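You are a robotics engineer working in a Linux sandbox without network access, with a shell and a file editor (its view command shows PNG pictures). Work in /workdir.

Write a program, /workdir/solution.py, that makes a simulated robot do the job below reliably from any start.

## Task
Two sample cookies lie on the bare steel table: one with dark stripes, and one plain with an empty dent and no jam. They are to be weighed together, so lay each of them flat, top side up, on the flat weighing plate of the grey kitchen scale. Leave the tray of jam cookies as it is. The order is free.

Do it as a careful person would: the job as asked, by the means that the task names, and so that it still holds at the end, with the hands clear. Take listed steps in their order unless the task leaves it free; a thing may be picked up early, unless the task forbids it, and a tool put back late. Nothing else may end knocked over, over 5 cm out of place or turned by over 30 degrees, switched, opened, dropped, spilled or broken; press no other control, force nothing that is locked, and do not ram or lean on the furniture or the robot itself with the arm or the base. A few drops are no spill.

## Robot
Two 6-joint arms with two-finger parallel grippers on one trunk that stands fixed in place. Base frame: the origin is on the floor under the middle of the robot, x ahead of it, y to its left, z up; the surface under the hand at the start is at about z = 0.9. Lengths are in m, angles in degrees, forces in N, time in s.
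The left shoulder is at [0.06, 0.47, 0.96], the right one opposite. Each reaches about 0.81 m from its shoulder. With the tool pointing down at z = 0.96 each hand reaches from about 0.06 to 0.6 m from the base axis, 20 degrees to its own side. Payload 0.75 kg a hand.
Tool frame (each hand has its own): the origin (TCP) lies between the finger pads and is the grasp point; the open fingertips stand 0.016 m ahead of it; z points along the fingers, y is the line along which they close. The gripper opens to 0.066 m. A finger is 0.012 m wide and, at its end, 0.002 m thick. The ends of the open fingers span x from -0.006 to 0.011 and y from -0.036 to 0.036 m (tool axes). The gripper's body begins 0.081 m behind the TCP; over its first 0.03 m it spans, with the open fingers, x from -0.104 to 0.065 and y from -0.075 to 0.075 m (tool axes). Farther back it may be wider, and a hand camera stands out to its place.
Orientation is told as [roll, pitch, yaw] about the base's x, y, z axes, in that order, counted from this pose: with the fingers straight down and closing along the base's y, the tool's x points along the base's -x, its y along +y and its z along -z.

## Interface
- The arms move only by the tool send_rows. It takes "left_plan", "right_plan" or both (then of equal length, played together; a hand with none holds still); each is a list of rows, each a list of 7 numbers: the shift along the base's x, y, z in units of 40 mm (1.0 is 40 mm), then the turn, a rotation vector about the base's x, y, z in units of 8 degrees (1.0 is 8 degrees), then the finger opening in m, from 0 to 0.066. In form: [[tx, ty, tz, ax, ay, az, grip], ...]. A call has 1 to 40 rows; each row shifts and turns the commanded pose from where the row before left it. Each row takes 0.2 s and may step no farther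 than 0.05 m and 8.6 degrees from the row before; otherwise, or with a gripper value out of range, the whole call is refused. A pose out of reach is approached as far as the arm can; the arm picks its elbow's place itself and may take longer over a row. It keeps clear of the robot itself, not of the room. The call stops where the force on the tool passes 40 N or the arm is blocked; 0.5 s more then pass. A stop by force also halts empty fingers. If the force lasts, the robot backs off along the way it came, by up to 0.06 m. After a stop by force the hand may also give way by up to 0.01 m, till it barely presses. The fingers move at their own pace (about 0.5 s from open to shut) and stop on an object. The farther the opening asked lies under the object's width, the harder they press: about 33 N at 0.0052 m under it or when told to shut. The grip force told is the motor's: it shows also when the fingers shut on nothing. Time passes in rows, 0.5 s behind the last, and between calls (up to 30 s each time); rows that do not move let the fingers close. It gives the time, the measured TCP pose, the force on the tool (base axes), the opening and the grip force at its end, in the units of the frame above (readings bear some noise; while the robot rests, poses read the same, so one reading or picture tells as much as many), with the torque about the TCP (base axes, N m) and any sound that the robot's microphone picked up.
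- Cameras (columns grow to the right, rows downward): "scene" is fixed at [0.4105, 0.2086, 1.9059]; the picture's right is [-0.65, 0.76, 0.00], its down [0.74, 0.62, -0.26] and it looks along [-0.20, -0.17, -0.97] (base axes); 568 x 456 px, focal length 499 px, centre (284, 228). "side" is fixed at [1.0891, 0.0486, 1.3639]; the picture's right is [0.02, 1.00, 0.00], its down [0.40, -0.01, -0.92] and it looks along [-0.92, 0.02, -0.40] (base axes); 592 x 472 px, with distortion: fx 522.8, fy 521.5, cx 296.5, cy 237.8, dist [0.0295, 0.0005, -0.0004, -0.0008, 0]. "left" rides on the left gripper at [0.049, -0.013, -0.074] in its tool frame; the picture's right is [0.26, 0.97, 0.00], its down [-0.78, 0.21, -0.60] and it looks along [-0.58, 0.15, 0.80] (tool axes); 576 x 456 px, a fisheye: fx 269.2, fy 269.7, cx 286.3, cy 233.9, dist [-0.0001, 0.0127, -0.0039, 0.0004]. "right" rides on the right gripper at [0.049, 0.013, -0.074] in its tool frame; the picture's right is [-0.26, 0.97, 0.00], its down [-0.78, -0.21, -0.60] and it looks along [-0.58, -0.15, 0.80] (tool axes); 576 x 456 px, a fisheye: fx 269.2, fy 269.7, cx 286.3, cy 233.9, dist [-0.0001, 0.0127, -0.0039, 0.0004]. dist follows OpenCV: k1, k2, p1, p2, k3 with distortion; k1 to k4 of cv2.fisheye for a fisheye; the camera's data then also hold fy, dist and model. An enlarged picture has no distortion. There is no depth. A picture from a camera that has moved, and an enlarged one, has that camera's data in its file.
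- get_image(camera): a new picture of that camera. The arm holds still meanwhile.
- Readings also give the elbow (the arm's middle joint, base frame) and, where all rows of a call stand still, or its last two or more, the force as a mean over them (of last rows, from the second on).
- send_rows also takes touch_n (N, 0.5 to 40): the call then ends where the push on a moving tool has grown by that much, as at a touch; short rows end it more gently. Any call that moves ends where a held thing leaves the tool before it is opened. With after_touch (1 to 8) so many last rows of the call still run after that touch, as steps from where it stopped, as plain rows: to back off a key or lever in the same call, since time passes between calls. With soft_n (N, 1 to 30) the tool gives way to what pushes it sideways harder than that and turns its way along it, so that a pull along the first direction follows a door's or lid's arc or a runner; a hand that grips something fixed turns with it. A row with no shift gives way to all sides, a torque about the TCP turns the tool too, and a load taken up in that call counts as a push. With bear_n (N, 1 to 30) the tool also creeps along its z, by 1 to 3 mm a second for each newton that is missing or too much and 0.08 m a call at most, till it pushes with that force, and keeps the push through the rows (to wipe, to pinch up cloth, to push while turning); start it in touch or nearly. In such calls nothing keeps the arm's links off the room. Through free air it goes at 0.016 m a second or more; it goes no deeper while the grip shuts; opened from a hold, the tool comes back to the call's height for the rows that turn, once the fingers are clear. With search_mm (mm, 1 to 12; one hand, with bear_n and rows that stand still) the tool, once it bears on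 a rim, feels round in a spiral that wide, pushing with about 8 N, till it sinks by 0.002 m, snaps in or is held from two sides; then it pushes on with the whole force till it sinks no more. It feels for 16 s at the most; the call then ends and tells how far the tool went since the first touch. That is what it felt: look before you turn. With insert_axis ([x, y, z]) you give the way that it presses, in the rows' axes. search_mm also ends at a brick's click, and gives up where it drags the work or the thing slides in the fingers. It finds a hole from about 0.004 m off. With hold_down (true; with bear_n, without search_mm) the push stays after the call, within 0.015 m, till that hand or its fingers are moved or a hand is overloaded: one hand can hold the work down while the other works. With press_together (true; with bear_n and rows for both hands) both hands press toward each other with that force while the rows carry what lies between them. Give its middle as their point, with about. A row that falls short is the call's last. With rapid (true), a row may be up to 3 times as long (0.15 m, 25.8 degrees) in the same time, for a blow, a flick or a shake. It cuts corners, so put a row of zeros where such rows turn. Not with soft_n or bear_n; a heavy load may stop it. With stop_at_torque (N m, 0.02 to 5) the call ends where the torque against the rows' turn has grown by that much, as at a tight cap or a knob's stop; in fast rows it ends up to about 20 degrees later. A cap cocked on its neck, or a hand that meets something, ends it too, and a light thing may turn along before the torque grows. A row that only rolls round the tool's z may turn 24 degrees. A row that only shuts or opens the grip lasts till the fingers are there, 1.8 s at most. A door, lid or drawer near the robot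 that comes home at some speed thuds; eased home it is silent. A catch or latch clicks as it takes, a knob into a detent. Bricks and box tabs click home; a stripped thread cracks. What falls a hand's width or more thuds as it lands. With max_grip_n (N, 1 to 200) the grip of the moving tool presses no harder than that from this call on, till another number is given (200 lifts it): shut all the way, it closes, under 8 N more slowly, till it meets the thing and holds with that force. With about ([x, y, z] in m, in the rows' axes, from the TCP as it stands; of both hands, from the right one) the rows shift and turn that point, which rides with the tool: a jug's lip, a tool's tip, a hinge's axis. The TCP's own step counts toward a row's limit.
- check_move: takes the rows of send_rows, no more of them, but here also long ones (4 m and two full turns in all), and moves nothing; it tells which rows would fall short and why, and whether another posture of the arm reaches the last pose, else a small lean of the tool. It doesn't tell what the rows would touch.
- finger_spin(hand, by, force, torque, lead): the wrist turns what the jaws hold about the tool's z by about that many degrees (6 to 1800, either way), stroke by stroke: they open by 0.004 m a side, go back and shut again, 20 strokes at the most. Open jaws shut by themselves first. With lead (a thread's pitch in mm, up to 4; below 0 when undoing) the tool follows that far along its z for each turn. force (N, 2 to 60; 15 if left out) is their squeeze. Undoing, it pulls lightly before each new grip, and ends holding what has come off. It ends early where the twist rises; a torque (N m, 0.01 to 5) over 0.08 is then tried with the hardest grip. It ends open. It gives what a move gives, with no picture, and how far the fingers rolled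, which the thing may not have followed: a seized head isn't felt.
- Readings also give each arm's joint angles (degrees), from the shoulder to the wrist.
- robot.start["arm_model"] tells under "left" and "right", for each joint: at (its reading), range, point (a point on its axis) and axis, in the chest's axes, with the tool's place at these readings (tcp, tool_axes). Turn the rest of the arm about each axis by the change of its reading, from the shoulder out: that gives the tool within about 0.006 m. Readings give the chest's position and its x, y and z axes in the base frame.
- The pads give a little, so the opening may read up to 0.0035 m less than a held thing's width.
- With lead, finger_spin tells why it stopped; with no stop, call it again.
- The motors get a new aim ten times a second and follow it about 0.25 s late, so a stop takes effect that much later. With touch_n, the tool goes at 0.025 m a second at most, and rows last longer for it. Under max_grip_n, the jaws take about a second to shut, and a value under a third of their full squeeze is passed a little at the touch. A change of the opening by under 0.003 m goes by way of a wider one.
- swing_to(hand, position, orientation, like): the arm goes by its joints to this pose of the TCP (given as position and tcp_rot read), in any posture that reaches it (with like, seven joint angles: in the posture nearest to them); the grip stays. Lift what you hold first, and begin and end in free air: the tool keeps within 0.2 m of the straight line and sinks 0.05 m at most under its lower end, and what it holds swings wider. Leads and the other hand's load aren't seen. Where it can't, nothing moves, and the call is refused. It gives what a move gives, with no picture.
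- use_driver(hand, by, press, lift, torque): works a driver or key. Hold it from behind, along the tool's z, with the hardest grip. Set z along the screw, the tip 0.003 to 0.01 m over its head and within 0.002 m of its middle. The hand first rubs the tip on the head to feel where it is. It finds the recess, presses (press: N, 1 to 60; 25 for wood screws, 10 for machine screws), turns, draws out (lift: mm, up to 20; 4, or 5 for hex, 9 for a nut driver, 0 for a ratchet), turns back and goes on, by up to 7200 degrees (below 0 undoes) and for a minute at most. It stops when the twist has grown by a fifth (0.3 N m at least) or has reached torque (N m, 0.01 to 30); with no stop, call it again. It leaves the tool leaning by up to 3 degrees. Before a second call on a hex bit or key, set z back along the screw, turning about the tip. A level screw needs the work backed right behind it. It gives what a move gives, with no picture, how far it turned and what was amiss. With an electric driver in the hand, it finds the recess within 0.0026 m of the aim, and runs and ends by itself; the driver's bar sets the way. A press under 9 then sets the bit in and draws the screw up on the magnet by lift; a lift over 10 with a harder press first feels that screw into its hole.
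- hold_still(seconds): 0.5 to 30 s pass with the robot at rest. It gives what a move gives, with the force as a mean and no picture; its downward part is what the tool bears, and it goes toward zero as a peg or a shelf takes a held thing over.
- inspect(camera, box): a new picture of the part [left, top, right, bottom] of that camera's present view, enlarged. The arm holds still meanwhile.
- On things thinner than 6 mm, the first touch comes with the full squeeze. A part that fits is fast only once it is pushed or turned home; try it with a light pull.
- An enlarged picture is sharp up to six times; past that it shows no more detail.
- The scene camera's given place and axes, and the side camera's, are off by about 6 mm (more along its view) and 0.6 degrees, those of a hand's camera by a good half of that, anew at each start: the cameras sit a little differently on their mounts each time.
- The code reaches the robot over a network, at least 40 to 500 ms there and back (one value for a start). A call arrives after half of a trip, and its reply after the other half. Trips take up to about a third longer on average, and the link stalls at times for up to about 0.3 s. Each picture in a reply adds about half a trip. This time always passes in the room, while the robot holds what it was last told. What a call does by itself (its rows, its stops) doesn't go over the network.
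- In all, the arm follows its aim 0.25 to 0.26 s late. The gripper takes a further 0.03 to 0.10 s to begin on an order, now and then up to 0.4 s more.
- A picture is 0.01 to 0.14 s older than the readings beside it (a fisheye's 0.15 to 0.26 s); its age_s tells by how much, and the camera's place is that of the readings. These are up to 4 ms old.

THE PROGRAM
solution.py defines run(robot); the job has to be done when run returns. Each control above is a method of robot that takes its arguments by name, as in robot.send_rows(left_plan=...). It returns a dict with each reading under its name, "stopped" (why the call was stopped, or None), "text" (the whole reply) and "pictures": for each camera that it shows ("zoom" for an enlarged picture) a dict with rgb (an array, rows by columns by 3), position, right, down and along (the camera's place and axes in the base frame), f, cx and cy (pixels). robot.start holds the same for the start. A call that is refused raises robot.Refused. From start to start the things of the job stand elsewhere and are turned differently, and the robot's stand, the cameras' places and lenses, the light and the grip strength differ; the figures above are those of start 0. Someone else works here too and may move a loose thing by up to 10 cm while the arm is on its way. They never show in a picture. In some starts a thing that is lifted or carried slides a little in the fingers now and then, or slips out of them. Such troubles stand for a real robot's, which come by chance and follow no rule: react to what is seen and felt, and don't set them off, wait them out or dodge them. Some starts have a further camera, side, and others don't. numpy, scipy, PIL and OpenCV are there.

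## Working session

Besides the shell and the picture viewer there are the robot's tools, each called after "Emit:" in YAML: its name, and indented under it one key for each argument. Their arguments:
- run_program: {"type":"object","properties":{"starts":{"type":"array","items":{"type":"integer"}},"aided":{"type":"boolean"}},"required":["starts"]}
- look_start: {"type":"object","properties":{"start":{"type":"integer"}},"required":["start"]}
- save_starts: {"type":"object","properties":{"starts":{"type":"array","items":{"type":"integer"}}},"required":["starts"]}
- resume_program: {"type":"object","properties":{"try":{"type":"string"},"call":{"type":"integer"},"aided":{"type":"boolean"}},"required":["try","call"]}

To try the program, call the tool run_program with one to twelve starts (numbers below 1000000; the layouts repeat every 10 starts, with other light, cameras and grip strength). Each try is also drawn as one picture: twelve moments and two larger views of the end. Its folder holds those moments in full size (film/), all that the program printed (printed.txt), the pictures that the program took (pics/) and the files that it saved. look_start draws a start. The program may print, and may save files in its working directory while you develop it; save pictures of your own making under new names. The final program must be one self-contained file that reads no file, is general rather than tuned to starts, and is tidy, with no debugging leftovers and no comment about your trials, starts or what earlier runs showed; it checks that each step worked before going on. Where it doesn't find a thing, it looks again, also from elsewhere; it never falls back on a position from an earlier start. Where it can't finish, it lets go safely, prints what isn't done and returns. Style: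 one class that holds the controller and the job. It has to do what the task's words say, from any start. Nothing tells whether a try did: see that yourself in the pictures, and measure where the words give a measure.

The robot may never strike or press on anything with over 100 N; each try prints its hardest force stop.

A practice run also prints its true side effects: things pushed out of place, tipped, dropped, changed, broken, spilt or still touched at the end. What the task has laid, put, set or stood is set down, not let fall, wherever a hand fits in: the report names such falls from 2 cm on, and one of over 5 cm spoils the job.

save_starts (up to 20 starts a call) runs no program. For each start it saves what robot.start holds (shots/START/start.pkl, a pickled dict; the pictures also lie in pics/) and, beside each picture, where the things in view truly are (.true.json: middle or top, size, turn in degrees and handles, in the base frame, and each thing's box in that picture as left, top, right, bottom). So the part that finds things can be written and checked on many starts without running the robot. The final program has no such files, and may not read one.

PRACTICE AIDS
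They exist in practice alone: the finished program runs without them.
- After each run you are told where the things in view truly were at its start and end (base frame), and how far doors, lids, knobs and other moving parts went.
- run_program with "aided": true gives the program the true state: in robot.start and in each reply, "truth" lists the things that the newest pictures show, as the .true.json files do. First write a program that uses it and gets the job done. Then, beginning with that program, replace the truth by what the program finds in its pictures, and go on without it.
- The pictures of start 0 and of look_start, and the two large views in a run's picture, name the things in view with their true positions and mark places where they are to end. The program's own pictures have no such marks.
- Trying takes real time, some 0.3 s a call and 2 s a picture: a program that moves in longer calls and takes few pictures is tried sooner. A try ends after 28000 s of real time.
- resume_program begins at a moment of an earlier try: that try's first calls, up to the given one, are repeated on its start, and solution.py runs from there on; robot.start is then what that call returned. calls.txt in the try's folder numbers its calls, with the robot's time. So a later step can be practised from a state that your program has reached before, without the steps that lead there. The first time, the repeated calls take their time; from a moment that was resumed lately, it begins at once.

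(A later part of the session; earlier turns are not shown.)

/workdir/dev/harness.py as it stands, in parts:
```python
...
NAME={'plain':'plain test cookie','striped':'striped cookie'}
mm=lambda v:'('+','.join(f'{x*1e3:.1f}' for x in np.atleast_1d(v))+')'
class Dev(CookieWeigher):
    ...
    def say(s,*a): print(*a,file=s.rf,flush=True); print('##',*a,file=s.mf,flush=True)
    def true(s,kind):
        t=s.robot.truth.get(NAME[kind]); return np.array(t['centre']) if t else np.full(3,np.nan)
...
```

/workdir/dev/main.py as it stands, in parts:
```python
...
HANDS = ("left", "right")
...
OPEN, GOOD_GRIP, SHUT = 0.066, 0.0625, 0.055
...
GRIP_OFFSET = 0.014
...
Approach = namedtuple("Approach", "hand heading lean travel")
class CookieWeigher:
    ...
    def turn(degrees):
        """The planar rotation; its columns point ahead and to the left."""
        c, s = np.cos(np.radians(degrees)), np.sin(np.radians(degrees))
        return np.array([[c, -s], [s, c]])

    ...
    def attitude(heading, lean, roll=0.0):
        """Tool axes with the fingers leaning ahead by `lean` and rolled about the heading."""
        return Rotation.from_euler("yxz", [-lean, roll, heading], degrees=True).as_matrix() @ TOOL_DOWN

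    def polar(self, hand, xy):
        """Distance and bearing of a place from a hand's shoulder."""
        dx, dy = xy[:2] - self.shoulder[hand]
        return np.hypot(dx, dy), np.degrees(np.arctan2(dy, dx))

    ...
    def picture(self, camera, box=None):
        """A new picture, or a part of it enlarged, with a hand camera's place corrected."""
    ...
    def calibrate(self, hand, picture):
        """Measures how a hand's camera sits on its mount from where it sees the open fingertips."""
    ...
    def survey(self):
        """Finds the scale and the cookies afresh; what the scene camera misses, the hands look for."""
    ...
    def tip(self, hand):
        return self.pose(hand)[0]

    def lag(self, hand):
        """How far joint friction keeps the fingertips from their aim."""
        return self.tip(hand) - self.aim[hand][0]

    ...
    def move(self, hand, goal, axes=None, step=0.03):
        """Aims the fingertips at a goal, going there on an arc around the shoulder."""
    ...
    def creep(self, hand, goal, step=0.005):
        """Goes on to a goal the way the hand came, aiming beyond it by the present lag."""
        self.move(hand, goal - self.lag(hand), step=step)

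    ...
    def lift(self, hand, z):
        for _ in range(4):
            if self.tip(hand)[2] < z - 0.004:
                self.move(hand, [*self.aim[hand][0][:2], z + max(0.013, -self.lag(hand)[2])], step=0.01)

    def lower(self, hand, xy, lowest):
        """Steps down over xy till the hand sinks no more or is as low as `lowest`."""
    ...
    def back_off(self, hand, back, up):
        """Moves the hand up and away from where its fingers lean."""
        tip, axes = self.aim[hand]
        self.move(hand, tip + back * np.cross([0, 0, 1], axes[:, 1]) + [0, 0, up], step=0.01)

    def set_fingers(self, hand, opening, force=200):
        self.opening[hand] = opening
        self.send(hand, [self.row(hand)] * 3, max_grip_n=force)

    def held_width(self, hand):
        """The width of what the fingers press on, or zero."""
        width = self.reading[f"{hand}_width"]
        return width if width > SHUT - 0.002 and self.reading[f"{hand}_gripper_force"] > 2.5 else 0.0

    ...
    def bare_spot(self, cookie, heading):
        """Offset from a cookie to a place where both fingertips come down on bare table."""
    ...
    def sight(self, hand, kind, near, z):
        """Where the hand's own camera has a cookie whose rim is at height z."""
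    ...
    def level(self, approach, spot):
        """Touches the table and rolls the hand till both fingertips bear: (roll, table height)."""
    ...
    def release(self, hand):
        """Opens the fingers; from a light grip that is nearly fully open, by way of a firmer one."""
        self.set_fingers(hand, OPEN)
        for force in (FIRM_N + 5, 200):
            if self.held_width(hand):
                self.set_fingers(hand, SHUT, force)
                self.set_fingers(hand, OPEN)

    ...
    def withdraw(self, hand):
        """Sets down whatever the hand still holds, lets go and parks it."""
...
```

Emit:
run_program:
  starts: [14,13,24,25,26,27]
  aided: true

```text
start 14: the program ran to its end; ended at 201 s after 130 calls; force stops 0; side effects: none; picture: runs/020_start14/film.png
truly, at the start (base frame, m): striped cookie middle [0.377, 0.222, 0.91], turned 29.0 degrees; kitchen scale pan top [0.408, 0.0, 0.918], turned -90.0 degrees; plain test cookie middle [0.361, -0.162, 0.91], turned -149.0 degrees; kitchen scale tare button middle [0.304, -0.055, 0.919], slid to -0.0 (shut 0.0, open 0.002); kitchen scale middle [0.39, 0.0, 0.909], turned -90.0 degrees; jam cookie middle [0.598, -0.159, 0.913], turned -45.0 degrees; jam cookie middle [0.608, -0.059, 0.913], turned -63.0 degrees; jam cookie middle [0.604, 0.048, 0.913], turned -115.0 degrees; jam cookie middle [0.608, 0.159, 0.913], turned 128.0 degrees; jam cookie middle [0.61, -0.267, 0.913], turned 56.0 degrees; jam cookie middle [0.61, 0.245, 0.912], turned 18.0 degrees
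truly, at the end (base frame, m): striped cookie middle [0.376, 0.026, 0.928], turned -5.0 degrees; kitchen scale pan top [0.408, 0.0, 0.918], turned -90.0 degrees; plain test cookie middle [0.43, -0.025, 0.928], turned -131.0 degrees; kitchen scale tare button middle [0.304, -0.055, 0.919], slid to -0.0 (shut 0.0, open 0.002); kitchen scale middle [0.39, 0.0, 0.909], turned -90.0 degrees
truly, parts that move: kitchen scale tare button slides from 0 (shut) to 2 (open) mm: -0 at the start, -0 to -0 on the way, -0 at the end
The right hand starts over: the table was not felt where it should be
The left hand starts over: stopped in row 3 (left hand): the held thing left the tool; the commanded pose is now the measured one
Both sample cookies lie on the weighing plate.

start 13: the program ran to its end; ended at 817 s after 547 calls; force stops 0; side effects: none; picture: runs/020_start13/film.png
truly, at the start (base frame, m): striped cookie middle [0.366, 0.32, 0.91], turned 134.0 degrees; kitchen scale pan top [0.458, 0.0, 0.918], turned -90.0 degrees; plain test cookie middle [0.405, -0.325, 0.91], turned 167.0 degrees; kitchen scale tare button middle [0.354, -0.055, 0.919], slid to -0.0 (shut 0.0, open 0.002); kitchen scale middle [0.44, 0.0, 0.909], turned -90.0 degrees; jam cookie middle [0.654, 0.048, 0.913], turned -115.0 degrees; jam cookie middle [0.658, 0.159, 0.913], turned 128.0 degrees; jam cookie middle [0.648, -0.159, 0.913], turned -45.0 degrees; jam cookie middle [0.66, 0.245, 0.912], turned 18.0 degrees; jam cookie middle [0.658, -0.059, 0.913], turned -63.0 degrees
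truly, at the end (base frame, m): striped cookie middle [0.492, -0.048, 0.928], turned 82.0 degrees; kitchen scale pan top [0.457, 0.0, 0.918], turned -90.0 degrees; plain test cookie middle [0.558, 0.033, 0.925], turned 169.0 degrees; kitchen scale tare button middle [0.353, -0.055, 0.919], slid to -0.0 (shut 0.0, open 0.002); kitchen scale middle [0.439, 0.0, 0.909], turned -90.0 degrees
truly, parts that move: kitchen scale tare button slides from 0 (shut) to 2 (open) mm: -0 at the start, -0 to -0 on the way, -0 at the end
The right hand starts over: stopped in row 4 (right hand): the held thing left the tool; the commanded pose is now the measured one
The right hand starts over: stopped in row 3 (right hand): the held thing left the tool; the commanded pose is now the measured one
The right hand starts over: stopped in row 2 (right hand): the held thing left the tool; the commanded pose is now the measured one
The left hand starts over: the cookie slipped out of the fingers
The right hand starts over: stopped in row 3 (right hand): the held thing left the tool; the commanded pose is now the measured one
The left hand starts over: the fingers closed without the cookie
The left hand starts over: stopped in row 4 (left hand): the held thing left the tool; the commanded pose is now the measured one
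The left hand starts over: stopped in row 1 (left hand): the held thing left the tool; the commanded pose is now the measured one
The left hand starts over: stopped in row 4 (left hand): the held thing left the tool; the commanded pose is now the measured one
The right hand starts over: stopped in row 4 (right hand): the held thing left the tool; the commanded pose is now the measured one
The left hand starts over: stopped in row 3 (left hand): the held thing left the tool; the commanded pose is now the measured one
Not done: the striped cookie is not seen lying on the weighing plate.
Not done: the plain cookie is not seen lying on the weighing plate.

start 24: the program ran to its end; ended at 236 s after 169 calls; force stops 0; side effects: none; picture: runs/020_start24/film.png
truly, at the start (base frame, m): striped cookie middle [0.377, 0.222, 0.91], turned 29.0 degrees; kitchen scale pan top [0.408, 0.0, 0.918], turned -90.0 degrees; plain test cookie middle [0.361, -0.162, 0.91], turned -149.0 degrees; kitchen scale tare button middle [0.304, -0.055, 0.919], slid to -0.0 (shut 0.0, open 0.002); kitchen scale middle [0.39, 0.0, 0.909], turned -90.0 degrees; jam cookie middle [0.608, 0.159, 0.913], turned 128.0 degrees; jam cookie middle [0.61, 0.245, 0.912], turned 18.0 degrees; jam cookie middle [0.604, 0.048, 0.913], turned -115.0 degrees; jam cookie middle [0.598, -0.159, 0.913], turned -45.0 degrees; jam cookie middle [0.608, -0.059, 0.913], turned -63.0 degrees; jam cookie middle [0.61, -0.267, 0.913], turned 56.0 degrees; jam cookie middle [0.706, 0.153, 0.913], turned 180.0 degrees
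truly, at the end (base frame, m): striped cookie middle [0.382, 0.028, 0.928], turned 5.0 degrees; kitchen scale pan top [0.409, 0.003, 0.918], turned -89.0 degrees; plain test cookie middle [0.435, -0.027, 0.928], turned -172.0 degrees; kitchen scale tare button middle [0.306, -0.054, 0.919], slid to -0.0 (shut 0.0, open 0.002); kitchen scale middle [0.391, 0.002, 0.909], turned -89.0 degrees
truly, parts that move: kitchen scale tare button slides from 0 (shut) to 2 (open) mm: -0 at the start, -0 to -0 on the way, -0 at the end
The right hand starts over: stopped in row 3 (right hand): the held thing left the tool; the commanded pose is now the measured one
The right hand starts over: stopped in row 5 (right hand): the held thing left the tool; the commanded pose is now the measured one
The right hand starts over: the cookie slipped out of the fingers
Both sample cookies lie on the weighing plate.

start 25: the program ran to its end; ended at 170 s after 125 calls; force stops 0; side effects: none; picture: runs/020_start25/film.png
truly, at the start (base frame, m): striped cookie middle [0.454, 0.326, 0.91], turned 10.0 degrees; kitchen scale pan top [0.458, 0.05, 0.918], turned -90.0 degrees; plain test cookie middle [0.526, -0.129, 0.91], turned 114.0 degrees; kitchen scale tare button middle [0.354, -0.005, 0.919], slid to -0.0 (shut 0.0, open 0.002); kitchen scale middle [0.44, 0.05, 0.909], turned -90.0 degrees; jam cookie middle [0.658, 0.209, 0.913], turned 128.0 degrees; jam cookie middle [0.66, 0.295, 0.912], turned 18.0 degrees; jam cookie middle [0.654, 0.098, 0.913], turned -115.0 degrees; jam cookie middle [0.648, -0.109, 0.913], turned -45.0 degrees; jam cookie middle [0.658, -0.009, 0.913], turned -63.0 degrees; jam cookie middle [0.756, 0.203, 0.913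], turned 180.0 degrees; jam cookie middle [0.766, 0.301, 0.913], turned -85.0 degrees; jam cookie middle [0.66, -0.217, 0.913], turned 56.0 degrees
truly, at the end (base frame, m): striped cookie middle [0.491, 0.082, 0.928], turned 0.0 degrees; kitchen scale pan top [0.458, 0.05, 0.918], turned -90.0 degrees; plain test cookie middle [0.443, 0.023, 0.928], turned 98.0 degrees; kitchen scale tare button middle [0.354, -0.005, 0.919], slid to -0.0 (shut 0.0, open 0.002); kitchen scale middle [0.44, 0.05, 0.909], turned -90.0 degrees
truly, parts that move: kitchen scale tare button slides from 0 (shut) to 2 (open) mm: -0 at the start, -0 to -0 on the way, -0 at the end
The right hand starts over: stopped in row 1 (right hand): the held thing left the tool; the commanded pose is now the measured one
Withdrawing the right hand: stopped in row 1 (right hand): the held thing left the tool; the commanded pose is now the measured one
Both sample cookies lie on the weighing plate.

start 26: the program ran to its end; ended at 116 s after 86 calls; force stops 0; side effects: none; picture: runs/020_start26/film.png
truly, at the start (base frame, m): striped cookie middle [0.298, 0.286, 0.91], turned -135.0 degrees; kitchen scale pan top [0.408, 0.0, 0.918], turned -90.0 degrees; plain test cookie middle [0.347, -0.165, 0.91], turned 141.0 degrees; kitchen scale tare button middle [0.304, -0.055, 0.919], slid to -0.0 (shut 0.0, open 0.002); kitchen scale middle [0.39, 0.0, 0.909], turned -90.0 degrees; jam cookie middle [0.608, 0.159, 0.913], turned 128.0 degrees; jam cookie middle [0.61, 0.245, 0.912], turned 18.0 degrees; jam cookie middle [0.604, 0.048, 0.913], turned -115.0 degrees; jam cookie middle [0.598, -0.159, 0.913], turned -45.0 degrees; jam cookie middle [0.608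, -0.059, 0.913], turned -63.0 degrees; jam cookie middle [0.706, 0.153, 0.913], turned 180.0 degrees; jam cookie middle [0.716, 0.251, 0.913], turned -85.0 degrees; jam cookie middle [0.61, -0.267, 0.913], turned 56.0 degrees; jam cookie middle [0.71, 0.044, 0.913], turned -5.0 degrees
truly, at the end (base frame, m): striped cookie middle [0.435, 0.017, 0.928], turned -152.0 degrees; kitchen scale pan top [0.408, -0.001, 0.918], turned -90.0 degrees; plain test cookie middle [0.376, -0.03, 0.928], turned 151.0 degrees; kitchen scale tare button middle [0.304, -0.055, 0.919], slid to -0.0 (shut 0.0, open 0.002); kitchen scale middle [0.39, 0.0, 0.909], turned -90.0 degrees
truly, parts that move: kitchen scale tare button slides from 0 (shut) to 2 (open) mm: -0 at the start, -0 to -0 on the way, -0 at the end
Both sample cookies lie on the weighing plate.

start 27: the program ran to its end; ended at 226 s after 142 calls; force stops 0; side effects: none; picture: runs/020_start27/film.png
truly, at the start (base frame, m): striped cookie middle [0.353, 0.165, 0.91], turned 80.0 degrees; kitchen scale pan top [0.408, 0.0, 0.918], turned -90.0 degrees; plain test cookie middle [0.317, -0.309, 0.91], turned -13.0 degrees; kitchen scale tare button middle [0.304, -0.055, 0.919], slid to -0.0 (shut 0.0, open 0.002); kitchen scale middle [0.39, 0.0, 0.909], turned -90.0 degrees; jam cookie middle [0.598, -0.159, 0.913], turned -45.0 degrees; jam cookie middle [0.604, 0.048, 0.913], turned -115.0 degrees; jam cookie middle [0.608, -0.059, 0.913], turned -63.0 degrees; jam cookie middle [0.608, 0.159, 0.913], turned 128.0 degrees; jam cookie middle [0.61, -0.267, 0.913], turned 56.0 degrees; jam cookie middle [0.61, 0.245, 0.912], turned 18.0 degrees
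truly, at the end (base frame, m): striped cookie middle [0.379, 0.025, 0.928], turned 83.0 degrees; kitchen scale pan top [0.408, 0.0, 0.918], turned -90.0 degrees; plain test cookie middle [0.436, -0.024, 0.928], turned -7.0 degrees; kitchen scale tare button middle [0.304, -0.055, 0.919], slid to -0.0 (shut 0.0, open 0.002); kitchen scale middle [0.39, 0.0, 0.909], turned -90.0 degrees
truly, parts that move: kitchen scale tare button slides from 0 (shut) to 2 (open) mm: -0 at the start, -0 to -0 on the way, -0 at the end
The right hand starts over: stopped in row 4 (right hand): the held thing left the tool; the commanded pose is now the measured one
The left hand starts over: stopped in row 3 (left hand): the held thing left the tool; the commanded pose is now the measured one
Both sample cookies lie on the weighing plate.
```

```bash
cd /workdir && sed 's/: the held.*//; s/ mount.*//; s/scale ([^|]*//; s/ rel([^)]*)//g; s/stopped in //' runs/020_start13/res.txt | cut -c1-120; echo; sed 's/: the held.*//; s/ mount.*//; s/scale ([^|]*//; s/ rel([^)]*)//g; s/stopped in //' runs/020_start25/res.txt | cut -c1-120
```

```text
survey@3 | plain 0.83 true(-53.0,-325.0) t0 | striped 0.78 true(-92.0,320.0) t0
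 right plain head 23 swerve 0 lean 8 travel (42.0) roll -2.5 table (1.2) place-true (2.2,1.6)
  grasp@25 z(1.6) along(0.6,-0.3) w [63.3, 62.5] 19.0
  FAIL call 33 plain row 4 (right hand)
survey@37 | plain 0.84 true(26.0,-51.0) t0 | striped 0.78 true(-92.0,320.0) t0
 right plain head 45 swerve 0 lean 18 travel (42.0) roll -2.6 table (2.5) place-true (4.2,5.5)
  grasp@59 z(0.8) along(2.3,0.8) w [64.7, 61.1] 18.6
  FAIL call 61 plain row 3 (right hand)
survey@65 | plain 0.85 true(39.0,-32.0) t0 | striped 0.78 true(-92.0,320.0) t0
 right plain head 45 swerve 0 lean 23 travel (42.0) roll -2.5 table (3.8) place-true (1.4,5.4)
  grasp@98 z(7.1) along(43.4,0.5) w [64.8, 59.2, 0.0, 64.3, 58.2, 0.0, 58.2, 0.0, 56.2, 0.0] 0.1
  FAIL call 98 plain row 2 (right hand)
survey@102 | striped 0.78 true(-92.0,320.0) t0 | plain 0.79 true(90.0,22.0) t0
 left plain head -43 swerve 0 lean 30 travel (-4.0) roll -3.4 table (8.6) place-true (-4.2,1.4)
  grasp@124 z(0.2) along(-3.8,-1.2) w [65.2, 62.7] 17.4
  FAIL call 128 plain the cookie slipped out of the fingers
survey@132 | plain 0.85 true(41.0,-14.0) t0 | striped 0.78 true(-92.0,320.0) t0
 right plain head 46 swerve 0 lean 27 travel (42.0) roll -2.5 table (3.8) place-true (4.3,5.4)
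  grasp@161 z(5.5) along(27.1,-0.8) w [64.3, 56.8, 0.0, 64.3, 55.4, 0.0, 0.0] 0.0
  FAIL call 161 plain row 3 (right hand)
survey@165 | striped 0.77 true(-92.0,320.0) t0 | plain 0.76 true(88.0,52.0) t0
 left plain head -56 swerve -15 lean 26 travel (-4.0) roll -4.0 table (9.7) place-true (1.9,-0.8)
  grasp@187 z(2.5) along(-2.6,-1.0) w [0.0, 0.0] 0.1
  FAIL call 187 plain the fingers closed without the cookie
survey@191 | striped 0.77 true(-92.0,320.0) t0 | plain 0.62 true(100.0,32.0) t28
 left striped head -27 swerve 0 lean 20 travel (42.0) roll -0.6 table (6.7) place-true (-3.1,-8.9)
  grasp@216 z(2.6) along(13.4,1.0) w [59.1, 0.0, 64.2, 61.8] 17.5
  FAIL call 217 striped row 4 (left hand)
survey@221 | striped 0.80 true(-63.0,302.0) t0 | plain 0.62 true(100.0,32.0) t28
 left striped head -27 swerve 0 lean 20 travel (42.0) roll -4.1 table (5.6) place-true (0.6,-5.4)
  grasp@246 z(2.4) along(14.0,0.1) w [61.3, 0.0, 64.6, 0.0] 4.6
  FAIL call 246 striped row 1 (left hand)
survey@250 | striped 0.83 true(-27.0,275.0) t0 | plain 0.62 true(100.0,32.0) t28
 left striped head -28 swerve 0 lean 20 travel (42.0) roll -4.2 table (5.1) place-true (-1.2,-1.5)
  grasp@275 z(1.3) along(13.1,-0.2) w [61.5, 0.0, 64.9, 64.6] 18.3
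  FAIL call 276 striped row 4 (left hand)
survey@280 | striped 0.84 true(-8.0,261.0) t0 | plain 0.62 true(100.0,32.0) t28
 left striped head -29 swerve 0 lean 20 travel (42.0) roll -4.1 table (5.5) place-true (0.6,-0.7)
  grasp@302 z(1.4) along(0.9,1.3) w [65.5, 64.8] 18.2
  held z 0.936 tilt 6 w 0.0623
  lower 3 steps, off (2.2,-0.5) z (2.1) Fz 10.7
  laid for (27.0,-30.0)
survey@322 | striped 0.84 true(26.0,-33.0) t0 | plain 0.62 true(100.0,33.0) t28
 right striped head 46 swerve 0 lean 15 travel (18.0) roll -2.5 table (2.2) place-true (5.7,5.4)
  grasp@344 z(2.0) along(1.5,0.9) w [64.6, 63.9] 17.3
  held z 0.941 tilt 0 w 0.0636
  lower 8 steps, off (1.8,1.2) z (-1.5) Fz 12.3
  laid for (-27.0,-30.0)
survey@364 | striped 0.84 true(-24.0,-22.0) t0 | plain 0.62 true(100.0,33.0) t28
 right striped head 70 swerve 20 lean 15 travel (42.0) roll -2.5 table (1.8) place-true (6.0,2.4)
  grasp@389 z(0.0) along(14.8,0.9) w [58.5, 0.0, 64.4, 63.4] 16.5
  held z 0.939 tilt 2 w 0.0634
  lower 6 steps, off (0.5,-0.2) z (0.6) Fz 12.3
  laid for (27.0,-30.0)
survey@407 | striped 0.85 true(29.0,-27.0) t0 | plain 0.62 true(100.0,33.0) t28
 right striped head 46 swerve 0 lean 17 travel (10.0) roll -2.1 table (2.3) place-true (3.6,5.7)
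  grasp@429 z(0.5) along(0.5,0.3) w [65.2, 64.7] 19.3
  held z 0.944 tilt 0 w 0.0645
  lower 7 steps, off (1.7,0.1) z (-0.2) Fz 11.1
  laid for (-27.0,-30.0)
survey@448 | striped 0.84 true(-26.0,-27.0) t0 | plain 0.63 true(101.0,33.0) t28
 right striped head 70 swerve 20 lean 14 travel (42.0) roll -1.5 table (1.6) place-true (7.2,4.2)
  grasp@473 z(1.5) along(14.3,0.3) w [60.6, 0.0, 65.1, 64.7] 19.2
  held z 0.936 tilt 1 w 0.0647
  lower 5 steps, off (1.9,-0.5) z (0.2) Fz 11.9
  laid for (27.0,-30.0)
survey@490 | striped 0.85 true(29.0,-26.0) t0 | plain 0.62 true(101.0,33.0) t28
 right striped head 46 swerve 0 lean 17 travel (12.0) roll -1.5 table (2.5) place-true (3.6,4.1)
  grasp@512 z(1.0) along(1.1,0.6) w [65.1, 64.9] 19.3
  FAIL call 514 striped row 4 (right hand)
survey@518 | striped 0.84 true(15.0,-22.0) t0 | plain 0.62 true(101.0,33.0) t28
 left striped head -50 swerve 0 lean 30 travel (42.0) roll -4.5 table (9.0) place-true (-5.6,1.4)
  grasp@543 z(2.0) along(13.3,0.6) w [64.2, 58.0, 0.0, 0.0] 0.0
  FAIL call 543 striped row 3 (left hand)
survey@547 | striped 0.84 true(35.0,-48.0) t0 | plain 0.62 true(101.0,33.0) t28

survey@3 | striped 0.84 true(-4.0,276.0) t0 | plain 0.85 true(68.0,-179.0) t0
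 left striped head -18 swerve 0 lean 8 travel (42.0) roll -0.6 table (2.8) place-true (6.6,-3.8)
  grasp@28 z(2.2) along(13.5,1.0) w [62.5, 0.0, 65.2, 64.8] 17.3
  held z 0.936 tilt 1 w 0.0646
  lower 4 steps, off (1.3,0.4) z (0.3) Fz 13.1
  laid for (27.0,30.0)
survey@48 | striped 0.87 true(33.0,33.0) t0 | plain 0.85 true(68.0,-179.0) t0
 right plain head 82 swerve 45 lean 20 travel (42.0) roll 0.3 table (0.1) place-true (-1.8,-1.4)
  grasp@70 z(1.6) along(-0.0,-1.5) w [65.2, 53.8] 6.9
  FAIL call 70 plain row 1 (right hand)
survey@75 | striped 0.87 true(33.0,33.0) t0 | plain 0.84 true(77.0,-153.0) t0
 right plain head 63 swerve 25 lean 17 travel (2.0) roll -2.5 table (0.7) place-true (1.8,0.1)
  grasp@97 z(1.8) along(0.9,-0.5) w [64.5, 60.7] 14.8
  held z 0.936 tilt 0 w 0.0602
  lower 8 steps, off (1.6,-0.6) z (-0.3) Fz 12.9
  laid for (-23.0,-27.0)
survey@125 | striped 0.85 true(33.0,32.0) t0 | plain 0.86 true(-15.0,-27.0) t0
```

```bash
cd /workdir && cat > dev/e7.py <<'EOF'

def glide(d,hand,place,ahead,floor,h):
    sag=np.clip(-d.lag(hand)[2],-0.002,0.01)
    for along,height,step in ((-0.075,0.045,0.02),(-0.07,0.008,0.01),(-0.052,0.005,0.008)): d.move(hand,[*(place+along*ahead),floor+height+sag],step=step)
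    for along,height in ((-0.048,0.002),(-0.038,0.001),(-0.027,0.0)): d.creep(hand,[*(place+along*ahead),floor+height+h])
    W=[]
    for along in (0,0.014,0.028,0.042):
        d.creep(hand,[*(place+along*ahead),floor+h],step=0.0025); d.set_fingers(hand,SHUT,5); W.append(round(d.held_width(hand)*1e3,1))
        if d.held_width(hand)>0.063: return W
        d.release(hand)
    raise RuntimeError(f'miss {W}')
def run(robot):
    d=Dev(robot)
    for h in HANDS: d.calibrate(h,robot.start['pictures'][h])
    for h in HANDS: d.withdraw(h)
    for hand,kind in (('right','plain'),('left','striped')):
        sg=np.sign(d.shoulder[hand][1]); home=np.array([0.37,0.30*sg])
        for lean in (8,0,-6,16,24):
            d.survey(); c=d.cookies[kind]; heading=d.polar(hand,home)[1]; a=Approach(hand,heading,lean,0.042); ahead,left=d.turn(heading).T
            try:
                d.move(hand,[*(c.xy-0.025*ahead),0.99],d.attitude(heading,lean)); place=d.sight(hand,kind,c.xy,0.908)
                roll,tz=d.level(a,place+d.bare_spot(c,heading))
                d.say('E',hand,'lean',lean,f'roll {roll:.1f} table',mm(tz-.9))
                for h in (0.002,0.0005,0.004,0.002,0.0005,0.004):
                    d.opening[hand]=OPEN
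                    d.move(hand,[*(place-0.04*ahead),tz+0.05],d.attitude(heading,lean,roll),step=0.02); d.move(hand,[*(place-0.012*ahead),tz+0.04],step=0.02)
                    place=d.sight(hand,kind,place,tz+.008); place=place-np.radians(roll)*(d.tip(hand)[2]-tz-.008)*left; R=[]; W=[]; z=0
                    try:
                        W=glide(d,hand,place,ahead,tz,h); z=d.tip(hand)[2]-tz
                        for i,f in enumerate((12,19,26,33)):
                            d.set_fingers(hand,SHUT-0.004*((i+1)%2),f); R.append(round(d.held_width(hand)*1e3,1))
                            if R[-1]<60: break
                        if d.held_width(hand): d.move(hand,[*(home-0.014*ahead),d.aim[hand][0][2]+0.012],step=0.01)
                    except RuntimeError as e: R.append(str(e)[:30] if 'miss' in str(e) else 'lost')
                    d.say('E   z',mm(z),W,R)
                    d.opening[hand]=OPEN; d.release(hand); place=d.tip(hand)[:2]+0.02*ahead; d.back_off(hand,0.01,0.02); d.back_off(hand,0.01,0.04)
            except RuntimeError as e: d.say('E abort',str(e)[:60])
            d.withdraw(hand)
EOF
cat dev/main.py dev/harness.py dev/e7.py > solution.py
```

```text
(no output)
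```

Emit:
run_program:
  starts: [13]
  aided: true

```text
start 13: the program ran to its end; ended at 1604 s after 1191 calls; force stops 0; side effects: none; picture: runs/021_start13/film.png
truly, at the start (base frame, m): striped cookie middle [0.366, 0.32, 0.91], turned 134.0 degrees; kitchen scale pan top [0.458, 0.0, 0.918], turned -90.0 degrees; plain test cookie middle [0.405, -0.325, 0.91], turned 167.0 degrees; kitchen scale tare button middle [0.354, -0.055, 0.919], slid to -0.0 (shut 0.0, open 0.002); kitchen scale middle [0.44, 0.0, 0.909], turned -90.0 degrees; jam cookie middle [0.654, 0.048, 0.913], turned -115.0 degrees; jam cookie middle [0.658, 0.159, 0.913], turned 128.0 degrees; jam cookie middle [0.648, -0.159, 0.913], turned -45.0 degrees; jam cookie middle [0.66, 0.245, 0.912], turned 18.0 degrees; jam cookie middle [0.658, -0.059, 0.913], turned -63.0 degrees
truly, at the end (base frame, m): striped cookie middle [0.404, 0.277, 0.91], turned 148.0 degrees; kitchen scale pan top [0.458, 0.0, 0.918], turned -90.0 degrees; plain test cookie middle [0.443, -0.263, 0.91], turned 73.0 degrees; kitchen scale tare button middle [0.354, -0.055, 0.919], slid to -0.0 (shut 0.0, open 0.002); kitchen scale middle [0.44, 0.0, 0.909], turned -90.0 degrees
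truly, parts that move: kitchen scale tare button slides from 0 (shut) to 2 (open) mm: -0 at the start, -0 to -0 on the way, -0 at the end
```

```bash
cd /workdir && grep '^E' runs/021_start13/res.txt
```

```text
E right lean 8 roll -2.5 table (1.2)
E abort the plain cookie is not under the hand
E right lean 0 roll -2.8 table (0.7)
E   z (2.4) [61.6, 64.5] [64.5, 64.3, 64.1, 64.0, 'lost']
E   z (1.2) [64.9] [64.8, 64.8, 64.8, 64.2]
E   z (3.2) [65.2] [65.1, 63.3, 61.4, 61.8]
E   z (1.3) [64.9] [64.8, 64.5, 64.6, 64.5]
E   z (0.6) [64.8] [64.4, 64.4, 64.3, 64.0]
E   z (4.7) [64.8] [64.7, 61.0, 'lost']
E right lean -6 roll -1.9 table (0.2)
E   z (2.5) [65.3] [64.9, 64.6, 64.6, 64.5]
E   z (0.7) [65.5] [65.1, 64.8, 64.8, 64.7]
E   z (4.2) [64.9] [64.8, 64.9, 64.8, 64.3]
E   z (2.1) [65.0] [64.9, 64.6, 64.4, 64.3]
E   z (0.6) [65.1] [64.7, 64.3, 64.4, 64.3]
E   z (4.1) [64.8] [64.7, 64.4, 64.3, 64.2]
E right lean 16 roll -1.5 table (2.4)
E   z (2.0) [65.2] [65.0, 61.2, 59.9]
E   z (0.6) [64.9] [64.6, 64.3, 64.3, 64.0]
E   z (5.1) [64.2] [61.1, 'lost']
E   z (1.9) [65.3] [64.5, 'lost']
E   z (0.8) [63.3] [63.3, 62.9, 62.9, 62.8]
E   z (3.2) [59.7, 64.3] [63.9, 58.2, 'lost']
E right lean 24 roll -2.0 table (3.6)
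E   z (2.1) [59.2, 64.4] [60.4, 'lost']
E   z (0.2) [57.3, 65.2] [64.6, 'lost']
E   z (3.2) [58.5, 61.3, 56.6, 65.3] [64.9, 64.1, 63.4, 62.7, 'lost']
E   z (-0.2) [65.6] [65.6, 65.6, 65.5, 63.6]
E   z (1.2) [65.3] [65.0, 59.8]
E   z (4.1) [0.0, 61.2, 0.0, 64.0] [61.4, 'lost']
E left lean 8 roll -3.5 table (2.5)
E   z (1.3) [58.3, 65.1] [65.2, 64.8, 64.8, 64.6]
E   z (0.6) [65.3] [65.1, 65.0, 64.6, 64.5]
E   z (5.4) [64.6] [63.6, 56.5, 'lost']
E   z (1.9) [64.7] [64.4, 64.3, 64.3, 64.2]
E   z (0.8) [65.1] [64.9, 65.1, 65.0, 64.8]
E   z (3.4) [64.8] [64.4, 64.0, 64.0, 63.9]
E left lean 0 roll -4.6 table (1.2)
E   z (1.8) [65.3] [65.3, 64.6, 64.5, 64.8]
E   z (1.0) [65.3] [65.4, 65.0, 65.1, 64.9]
E   z (3.8) [64.9] [64.8, 64.9, 64.8, 64.7]
E   z (1.2) [65.3] [65.5, 65.0, 64.6, 64.6]
E   z (1.3) [65.4] [65.4, 65.0, 64.9, 64.5]
E   z (3.1) [65.0] [64.9, 64.8, 64.6, 64.5]
E left lean -6 roll -4.5 table (1.5)
E   z (2.3) [65.1] [64.7, 64.7, 64.6, 64.5]
E   z (0.9) [65.7] [64.9, 64.7, 64.7, 64.6]
E   z (4.2) [65.2] [65.1, 64.8, 64.6, 64.5]
E   z (0.7) [65.5] [65.4, 65.1, 64.9, 64.9]
E   z (0.8) [65.4] [65.3, 65.3, 65.0, 64.6]
E   z (2.7) [65.3] [65.1, 64.9, 64.9, 64.5]
E left lean 16 roll -3.5 table (4.9)
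E   z (2.6) [64.6] [64.1, 0.0]
E   z (0.3) [64.3] [63.8, 63.5, 63.2, 63.4]
E   z (0.0) [] ['miss [0.0, 0.0, 0.0, 61.2]']
E   z (2.1) [63.5] [63.0, 57.3]
E   z (0.3) [64.0] [63.8, 63.4, 63.4, 62.8]
E   z (2.4) [0.0, 56.2, 65.1] [65.0, 'lost']
E left lean 24 roll -2.9 table (6.2)
E   z (1.1) [57.7, 64.6] [62.2, 59.9]
E   z (0.9) [64.8] [64.2, 'lost']
E   z (3.2) [60.6, 63.9] [56.0]
E   z (1.7) [0.0, 64.5] [61.2, 'lost']
E   z (0.1) [62.7, 64.7] [64.5, 60.7, 60.9, 60.4]
E   z (5.1) [61.8, 62.0, 64.4] [62.0, 57.9, 'lost']
```

```bash
cd /workdir && python3 -c "
import pickle,numpy as np
m=pickle.load(open('shots/0/start.pkl','rb'))['arm_model']['left']
print({k:np.round(v,3).tolist() for k,v in m.items() if k in('at','range','point')})"
cat > dev/e8.py <<'EOF'

def glide(d,hand,place,ahead,floor,h):
    sag=np.clip(-d.lag(hand)[2],-0.002,0.01)
    for along,height,step in ((-0.075,0.045,0.02),(-0.07,0.008,0.01),(-0.052,0.005,0.008)): d.move(hand,[*(place+along*ahead),floor+height+sag],step=step)
    for along,height in ((-0.048,0.002),(-0.038,0.001),(-0.027,0.0)): d.creep(hand,[*(place+along*ahead),floor+height+h])
    W=[]
    for along in (0,0.014,0.028,0.042):
        d.creep(hand,[*(place+along*ahead),floor+h],step=0.0025); d.set_fingers(hand,SHUT,5); W.append(round(d.held_width(hand)*1e3,1))
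        if d.held_width(hand)>0.063: return W
        d.release(hand)
    raise RuntimeError(f'miss {W}')
def run(robot):
    d=Dev(robot)
    for h in HANDS: d.calibrate(h,robot.start['pictures'][h])
    for h in HANDS: d.withdraw(h)
    for hand,kind in (('right','plain'),('left','striped')):
        sg=np.sign(d.shoulder[hand][1]); home=np.array([0.39,0.28*sg])
        for lean,force in ((-6,19),(-6,30),(-14,19)):
            d.survey(); c=d.cookies[kind]; heading=d.polar(hand,home)[1]; a=Approach(hand,heading,lean,0.042); F=d.turn(heading); ahead,left=F.T
            try:
                d.move(hand,[*(c.xy-0.025*ahead),0.99],d.attitude(heading,lean)); place=d.sight(hand,kind,c.xy,0.908)
                roll,tz=d.level(a,place+d.bare_spot(c,heading))
                d.say('E',hand,'lean',lean,'force',force,f'roll {roll:.1f} table',mm(tz-.9))
                for L1 in (lean,8,16,24,16,24):
                    d.opening[hand]=OPEN
                    d.move(hand,[*(place-0.04*ahead),tz+0.05],d.attitude(heading,lean,roll),step=0.02); d.move(hand,[*(place-0.012*ahead),tz+0.04],step=0.02)
                    place=d.sight(hand,kind,place,tz+.008); place=place-np.radians(roll)*(d.tip(hand)[2]-tz-.008)*left; out=f'E   L1 {L1}'; dt=place-d.true(kind)[:2]
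                    try:
                        W=glide(d,hand,place,ahead,tz,0.0015); z=d.tip(hand)[2]; d.set_fingers(hand,SHUT-0.004,force); out+=f' {W} {d.held_width(hand)*1e3:.1f}'
                        trail=d.lag(hand)[:2]; goal=home-GRIP_OFFSET*ahead; sag=-d.lag(hand)[2]
                        d.lift(hand,tz+0.02); d.move(hand,[*(goal-0.03*ahead+0.04*left),tz+0.024+sag],d.attitude(heading,(lean+L1)/2,roll),step=0.013)
                        d.move(hand,[*(goal-0.025*ahead),tz+0.024+sag],d.attitude(heading,L1,roll),step=0.013); d.move(hand,[*(goal-trail),tz+0.018+sag],step=0.005)
                        d.picture(hand); out+=f" held {d.held_width(hand)*1e3:.1f} t{d.robot.truth[NAME[kind]]['tilt']}"
                        d.lower(hand,goal,z-0.003); d.picture(hand); out+=f" low {mm(d.tip(hand)[2]-z)} {d.held_width(hand)*1e3:.1f} t{d.robot.truth[NAME[kind]]['tilt']}"
                        tip=d.tip(hand)[:2]; d.release(hand); d.back_off(hand,0.009,0.02); d.back_off(hand,0.006,0.045); d.picture(hand)
                        out+=f" off {mm((d.true(kind)[:2]+dt-tip)@F)} t{d.robot.truth[NAME[kind]]['tilt']}"; place=home
                    except RuntimeError as e:
                        out+=' '+(str(e)[:30] if 'miss' in str(e) else 'LOST')
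                        d.opening[hand]=OPEN; d.release(hand); place=d.tip(hand)[:2]+0.02*ahead; d.back_off(hand,0.01,0.05); d.picture(hand); place=d.true(kind)[:2]
                    d.say(out)
            except RuntimeError as e: d.say('E abort',str(e)[:60])
            d.withdraw(hand)
EOF
cat dev/main.py dev/harness.py dev/e8.py > solution.py
```

```text
{'at': [49.72, 5.36, 0.0, 72.37, -0.01, 102.95, 49.6], 'range': [[-175.0, 175.0], [-104.0, 70.0], [0.0, 0.0], [2.0, 178.0], [-175.0, 175.0], [-105.0, 126.0], [-175.0, 175.0]], 'point': [[0.06, 0.47, -0.048], [0.06, 0.47, 0.0], [0.06, 0.47, 0.0], [0.116, 0.403, 0.293], [0.243, 0.254, 0.336], [0.306, 0.18, 0.357], [0.305, 0.181, 0.252]]}
```

Emit:
run_program:
  starts: [13,24]
  aided: true

```text
start 13: the program ran to its end; ended at 1035 s after 893 calls; force stops 0; side effects: none; picture: runs/022_start13/film.png
truly, at the start (base frame, m): striped cookie middle [0.366, 0.32, 0.91], turned 134.0 degrees; kitchen scale pan top [0.458, 0.0, 0.918], turned -90.0 degrees; plain test cookie middle [0.405, -0.325, 0.91], turned 167.0 degrees; kitchen scale tare button middle [0.354, -0.055, 0.919], slid to -0.0 (shut 0.0, open 0.002); kitchen scale middle [0.44, 0.0, 0.909], turned -90.0 degrees; jam cookie middle [0.654, 0.048, 0.913], turned -115.0 degrees; jam cookie middle [0.658, 0.159, 0.913], turned 128.0 degrees; jam cookie middle [0.648, -0.159, 0.913], turned -45.0 degrees; jam cookie middle [0.66, 0.245, 0.912], turned 18.0 degrees; jam cookie middle [0.658, -0.059, 0.913], turned -63.0 degrees
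truly, at the end (base frame, m): striped cookie middle [0.397, 0.313, 0.91], turned 101.0 degrees; kitchen scale pan top [0.458, 0.0, 0.918], turned -90.0 degrees; plain test cookie middle [0.388, -0.283, 0.91], turned 162.0 degrees; kitchen scale tare button middle [0.354, -0.055, 0.919], slid to -0.0 (shut 0.0, open 0.002); kitchen scale middle [0.44, 0.0, 0.909], turned -90.0 degrees
truly, parts that move: kitchen scale tare button slides from 0 (shut) to 2 (open) mm: -0 at the start, -0 to -0 on the way, -0 at the end

start 24: the program ran to its end; ended at 1274 s after 1146 calls; force stops 0; side effects: none; picture: runs/022_start24/film.png
truly, at the start (base frame, m): striped cookie middle [0.377, 0.222, 0.91], turned 29.0 degrees; kitchen scale pan top [0.408, 0.0, 0.918], turned -90.0 degrees; plain test cookie middle [0.361, -0.162, 0.91], turned -149.0 degrees; kitchen scale tare button middle [0.304, -0.055, 0.919], slid to -0.0 (shut 0.0, open 0.002); kitchen scale middle [0.39, 0.0, 0.909], turned -90.0 degrees; jam cookie middle [0.608, 0.159, 0.913], turned 128.0 degrees; jam cookie middle [0.61, 0.245, 0.912], turned 18.0 degrees; jam cookie middle [0.604, 0.048, 0.913], turned -115.0 degrees; jam cookie middle [0.598, -0.159, 0.913], turned -45.0 degrees; jam cookie middle [0.608, -0.059, 0.913], turned -63.0 degrees; jam cookie middle [0.61, -0.267, 0.913], turned 56.0 degrees; jam cookie middle [0.706, 0.153, 0.913], turned 180.0 degrees
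truly, at the end (base frame, m): striped cookie middle [0.39, 0.277, 0.91], turned 14.0 degrees; kitchen scale pan top [0.408, 0.0, 0.918], turned -90.0 degrees; plain test cookie middle [0.381, -0.277, 0.91], turned -148.0 degrees; kitchen scale tare button middle [0.304, -0.055, 0.919], slid to -0.0 (shut 0.0, open 0.002); kitchen scale middle [0.39, 0.0, 0.909], turned -90.0 degrees
truly, parts that move: kitchen scale tare button slides from 0 (shut) to 2 (open) mm: -0 at the start, -0 to -0 on the way, -0 at the end
```

```bash
cd /workdir && grep -h '^E' runs/022_start13/res.txt runs/022_start24/res.txt | cut -c3-
```

```text
right lean -6 force 19 roll -2.5 table (0.6)
abort the plain cookie is not under the hand
right lean -6 force 30 roll -3.0 table (0.2)
  L1 -6 [65.7] 64.6 LOST
  L1 8 [65.1] 64.9 LOST
  L1 16 [65.4] 64.6 LOST
  L1 24 [65.5] 64.8 held 63.7 t29 low (3.3) 62.5 t11 off (17.1,-3.5) t0
  L1 16 [65.1] 64.6 held 64.2 t21 low (3.3) 63.5 t9 off (17.2,-1.8) t0
  L1 24 [65.1] 64.6 held 64.9 t29 low (4.6) 63.6 t14 off (14.4,-4.0) t0
right lean -14 force 19 roll -1.4 table (0.8)
  L1 -14 [65.1] 64.8 held 61.7 t3 low (2.9) 61.6 t2 off (21.6,1.2) t0
  L1 8 [65.4] 65.0 LOST
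  L1 16 [65.1] 64.8 held 64.7 t29 low (1.3) 63.5 t7 off (16.6,-2.6) t0
  L1 24 [65.0] 65.1 LOST
  L1 16 [65.4] 64.9 held 64.9 t29 low (1.1) 63.5 t8 off (17.1,-1.2) t0
  L1 24 [65.1] 64.8 held 64.7 t37 low (1.4) 63.4 t8 off (15.9,-2.5) t0
left lean -6 force 19 roll -3.5 table (0.8)
  L1 -6 [65.6] 64.8 held 65.0 t0 low (0.1) 64.2 t0 off (15.9,-2.6) t0
  L1 8 [65.1] 64.9 LOST
  L1 16 [65.6] 64.8 held 64.8 t22 low (2.1) 63.7 t7 off (18.3,-5.6) t0
  L1 24 [65.0] 65.2 held 64.7 t29 low (6.0) 63.5 t18 off (20.4,-11.1) t0
  L1 16 [65.6] 64.7 LOST
  L1 24 [65.1] 65.0 held 65.0 t29 low (6.5) 65.0 t30 off (22.8,-9.8) t0
left lean -6 force 30 roll -4.5 table (1.6)
  L1 -6 [65.2] 64.9 held 64.0 t0 low (-0.3) 63.8 t0 off (22.6,-2.6) t0
  L1 8 [65.7] 64.7 held 64.6 t13 low (-0.3) 63.8 t2 off (18.9,-4.9) t0
  L1 16 [65.5] 64.7 held 64.8 t21 low (1.8) 63.8 t7 off (16.4,-6.8) t0
  L1 24 [65.5] 65.1 LOST
  L1 16 [65.0] 64.4 LOST
  L1 24 [65.4] 64.8 held 64.9 t30 low (10.7) 64.4 t29 off (17.1,-8.1) t0
left lean -14 force 19 roll -4.5 table (1.6)
  L1 -14 [65.6] 65.0 held 64.9 t1 low (-0.5) 64.4 t0 off (18.3,-2.6) t0
  L1 8 [65.2] 64.7 held 64.5 t21 low (0.2) 63.4 t4 off (18.5,-5.4) t0
  L1 16 [65.0] 64.6 LOST
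  L1 24 [65.4] 65.1 held 64.7 t37 low (2.7) 63.6 t10 off (16.4,-9.7) t0
  L1 16 [65.1] 64.2 held 63.8 t29 low (1.9) 60.8 t14 off (20.1,-7.9) t0
  L1 24 [65.3] 64.8 LOST
right lean -6 force 19 roll 2.5 table (3.1)
  L1 -6 [65.2] 64.7 held 64.7 t1 low (-0.7) 64.6 t1 off (11.6,-1.7) t0
  L1 8 [65.2] 64.8 held 64.7 t13 low (-3.1) 64.3 t1 off (12.6,2.7) t0
  L1 16 [65.3] 64.8 held 61.9 t21 low (-3.2) 61.5 t5 off (16.9,7.4) t0
  L1 24 [65.1] 64.9 held 64.1 t29 low (4.1) 63.7 t28 off (11.4,8.3) t0
  L1 16 [65.0] 65.2 LOST
  L1 24 [65.2] 65.1 held 65.1 t29 low (3.3) 64.6 t25 off (-0.4,6.9) t0
right lean -6 force 30 roll 4.0 table (2.7)
  L1 -6 [65.3] 64.6 held 64.5 t0 low (-0.1) 64.6 t0 off (12.8,0.6) t0
  L1 8 [65.3] 64.5 held 63.2 t14 low (2.3) 63.4 t14 off (14.6,2.3) t0
  L1 16 [65.2] 64.7 held 63.1 t22 low (2.4) 62.8 t19 off (12.4,5.5) t0
  L1 24 [65.3] 64.6 held 64.5 t29 low (5.2) 64.6 t30 off (2.1,8.2) t0
  L1 16 [65.4] 64.5 held 64.6 t21 low (3.5) 64.5 t21 off (11.5,5.8) t0
  L1 24 [65.1] 64.8 held 64.7 t29 low (5.4) 64.7 t30 off (-1.1,5.7) t0
right lean -14 force 19 roll 3.8 table (4.7)
  L1 -14 [65.4] 65.0 LOST
  L1 8 [65.3] 65.0 held 61.0 t21 low (-2.1) 60.4 t5 off (14.9,4.2) t0
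  L1 16 [65.1] 65.1 LOST
  L1 24 [65.4] 65.3 held 65.2 t37 low (4.5) 64.8 t35 off (-2.1,7.2) t0
  L1 16 [65.5] 64.9 LOST
  L1 24 [64.9] 64.5 held 64.5 t37 low (5.3) 64.4 t37 off (3.7,7.3) t0
left lean -6 force 19 roll 0.6 table (2.0)
  L1 -6 [65.6] 65.0 held 65.2 t0 low (-0.6) 64.4 t0 off (15.3,-0.5) t0
  L1 8 [65.7] 65.0 held 64.9 t13 low (-2.5) 64.3 t2 off (10.4,-2.9) t0
  L1 16 [65.5] 64.8 held 64.7 t21 low (2.9) 64.8 t18 off (10.6,-1.5) t0
  L1 24 [65.3] 64.7 held 64.6 t29 low (5.4) 64.7 t27 off (5.8,-1.7) t0
  L1 16 [65.4] 64.9 LOST
  L1 24 [65.1] 65.1 held 65.0 t30 low (4.7) 64.6 t27 off (9.5,-2.7) t0
left lean -6 force 30 roll -0.4 table (1.4)
  L1 -6 [65.5] 64.9 held 64.7 t0 low (-0.3) 64.5 t0 off (14.5,0.4) t0
  L1 8 [65.3] 64.9 LOST
  L1 16 [65.6] 64.7 LOST
  L1 24 [65.6] 64.7 held 64.8 t29 low (5.2) 64.3 t28 off (9.6,-2.1) t0
  L1 16 [65.0] 65.0 held 64.9 t21 low (4.7) 64.3 t22 off (12.3,-0.5) t0
  L1 24 [65.6] 64.4 held 64.3 t29 low (6.1) 64.4 t30 off (10.9,-1.3) t0
left lean -14 force 19 roll -1.0 table (2.9)
  L1 -14 [65.3] 65.0 held 64.9 t0 low (-0.1) 64.7 t0 off (12.6,0.4) t0
  L1 8 [65.6] 65.0 LOST
  L1 16 [65.0] 64.7 held 64.6 t29 low (-3.1) 63.9 t9 off (12.0,-2.5) t0
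  L1 24 [65.5] 65.4 held 64.9 t37 low (0.4) 64.2 t21 off (8.0,-0.4) t0
  L1 16 [65.5] 65.3 held 65.2 t29 low (-3.5) 64.4 t8 off (13.3,-1.2) t0
  L1 24 [65.4] 65.0 held 64.9 t37 low (5.8) 65.0 t36 off (11.3,0.1) t0
```

```bash
cd /workdir && python3 - <<'EOF'
import re
for r in ('022_start24','022_start13','020_start27','020_start25'):
    L=[l for l in open(f'runs/{r}/moves.txt')]; k=0
    for i,l in enumerate(L):
        if ' grip ' in l and float(l.split(' w ')[1].split()[1])<1 and ' mv ' in ''.join(L[i-2:i]) :
            seq=[x for x in L[i-7:i] if ' mv ' in x and float(x.split(' w ')[1].split()[1])>10]
            if len(seq)>3:
                k+=1
                if k in(1,2,4,5,9): print(r[-2:],' | '.join(re.search(r'tip \(.*?,.*?,(.*?)\)',x)[1]+' l'+re.search(r'lag \(.*?,.*?,(.*?)\)',x)[1]+' F'+'/'.join(re.search(r'F \[(.*?)\]',x)[1].replace('.','').split()[::2]) for x in seq))
EOF
```

```text
24 11.7 l3.1 F4/6 | 8.6 l2.0 F5/5 | 8.1 l3.4 F3/6 | 7.1 l4.4 F3/8 | 4.8 l4.1 F4/7 | 4.4 l5.8 F3/10
24 8.8 l3.9 F1/7 | 7.4 l4.5 F3/7 | 6.5 l5.6 F2/10 | 5.2 l6.3 F3/9 | 3.0 l6.1 F3/9 | 1.4 l6.5 F5/12
24 13.7 l2.7 F4/7 | 13.0 l4.0 F2/8 | 11.2 l4.2 F2/7 | 9.0 l4.0 F3/7 | 8.8 l5.8 F2/9 | 8.2 l7.1 F2/11
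24 14.7 l4.5 F3/8 | 11.6 l3.4 F4/7 | 11.1 l4.9 F2/8 | 9.9 l5.7 F1/8 | 8.7 l6.6 F5/8 | 8.2 l8.0 F5/10
24 15.7 l8.1 F-0/6 | 15.0 l9.4 F2/8 | 12.3 l8.7 F3/7 | 9.9 l8.3 F3/7 | 9.8 l10.2 F1/9 | 9.7 l12.0 F2/11
13 12.4 l9.4 F7/8 | 11.7 l10.8 F8/9 | 7.9 l9.0 F11/7 | 7.3 l10.4 F9/9 | 5.9 l11.0 F8/9 | 5.1 l12.2 F5/10
13 10.6 l8.5 F4/6 | 9.0 l8.9 F9/8 | 8.2 l10.1 F10/8 | 6.3 l10.2 F10/9 | 4.9 l10.8 F7/9 | 4.4 l12.3 F5/10
13 11.2 l2.6 F6/5 | 10.0 l3.4 F6/6 | 8.8 l4.2 F5/6 | 6.6 l4.0 F4/6 | 5.0 l4.4 F3/6 | 4.7 l6.1 F12/14
13 7.7 l7.3 F4/6 | 7.0 l8.7 F5/10 | 5.6 l9.3 F6/9 | 4.5 l10.2 F4/10 | 2.9 l10.6 F4/14 | 2.8 l12.5 F-1/17
13 10.0 l4.8 F5/7 | 7.9 l4.7 F5/8 | 7.6 l6.4 F1/9 | 6.3 l7.1 F2/10 | 5.2 l8.0 F2/11 | 5.0 l9.8 F3/19
27 27.0 l-2.1 F-24/-5 | 24.7 l-2.4 F-25/-4 | 24.7 l-0.4 F-4/1 | 24.5 l1.4 F-10/-0 | 22.0 l0.9 F20/12 | 22.0 l2.9 F17/12
27 27.7 l3.0 F-13/0 | 26.9 l4.2 F-4/3 | 25.9 l5.2 F6/5 | 23.3 l4.6 F7/6 | 19.1 l2.4 F9/5 | 18.5 l3.8 F14/10
25 27.7 l-0.8 F-26/-6 | 27.1 l0.6 F-1/4 | 25.9 l1.4 F5/6 | 23.4 l0.9 F23/13 | 23.3 l2.8 F23/13
25 25.7 l3.9 F-7/3 | 24.7 l4.9 F4/6 | 21.1 l3.3 F8/6 | 20.2 l4.4 F20/13 | 20.2 l6.4 F10/9 | 20.2 l8.4 F22/13
```

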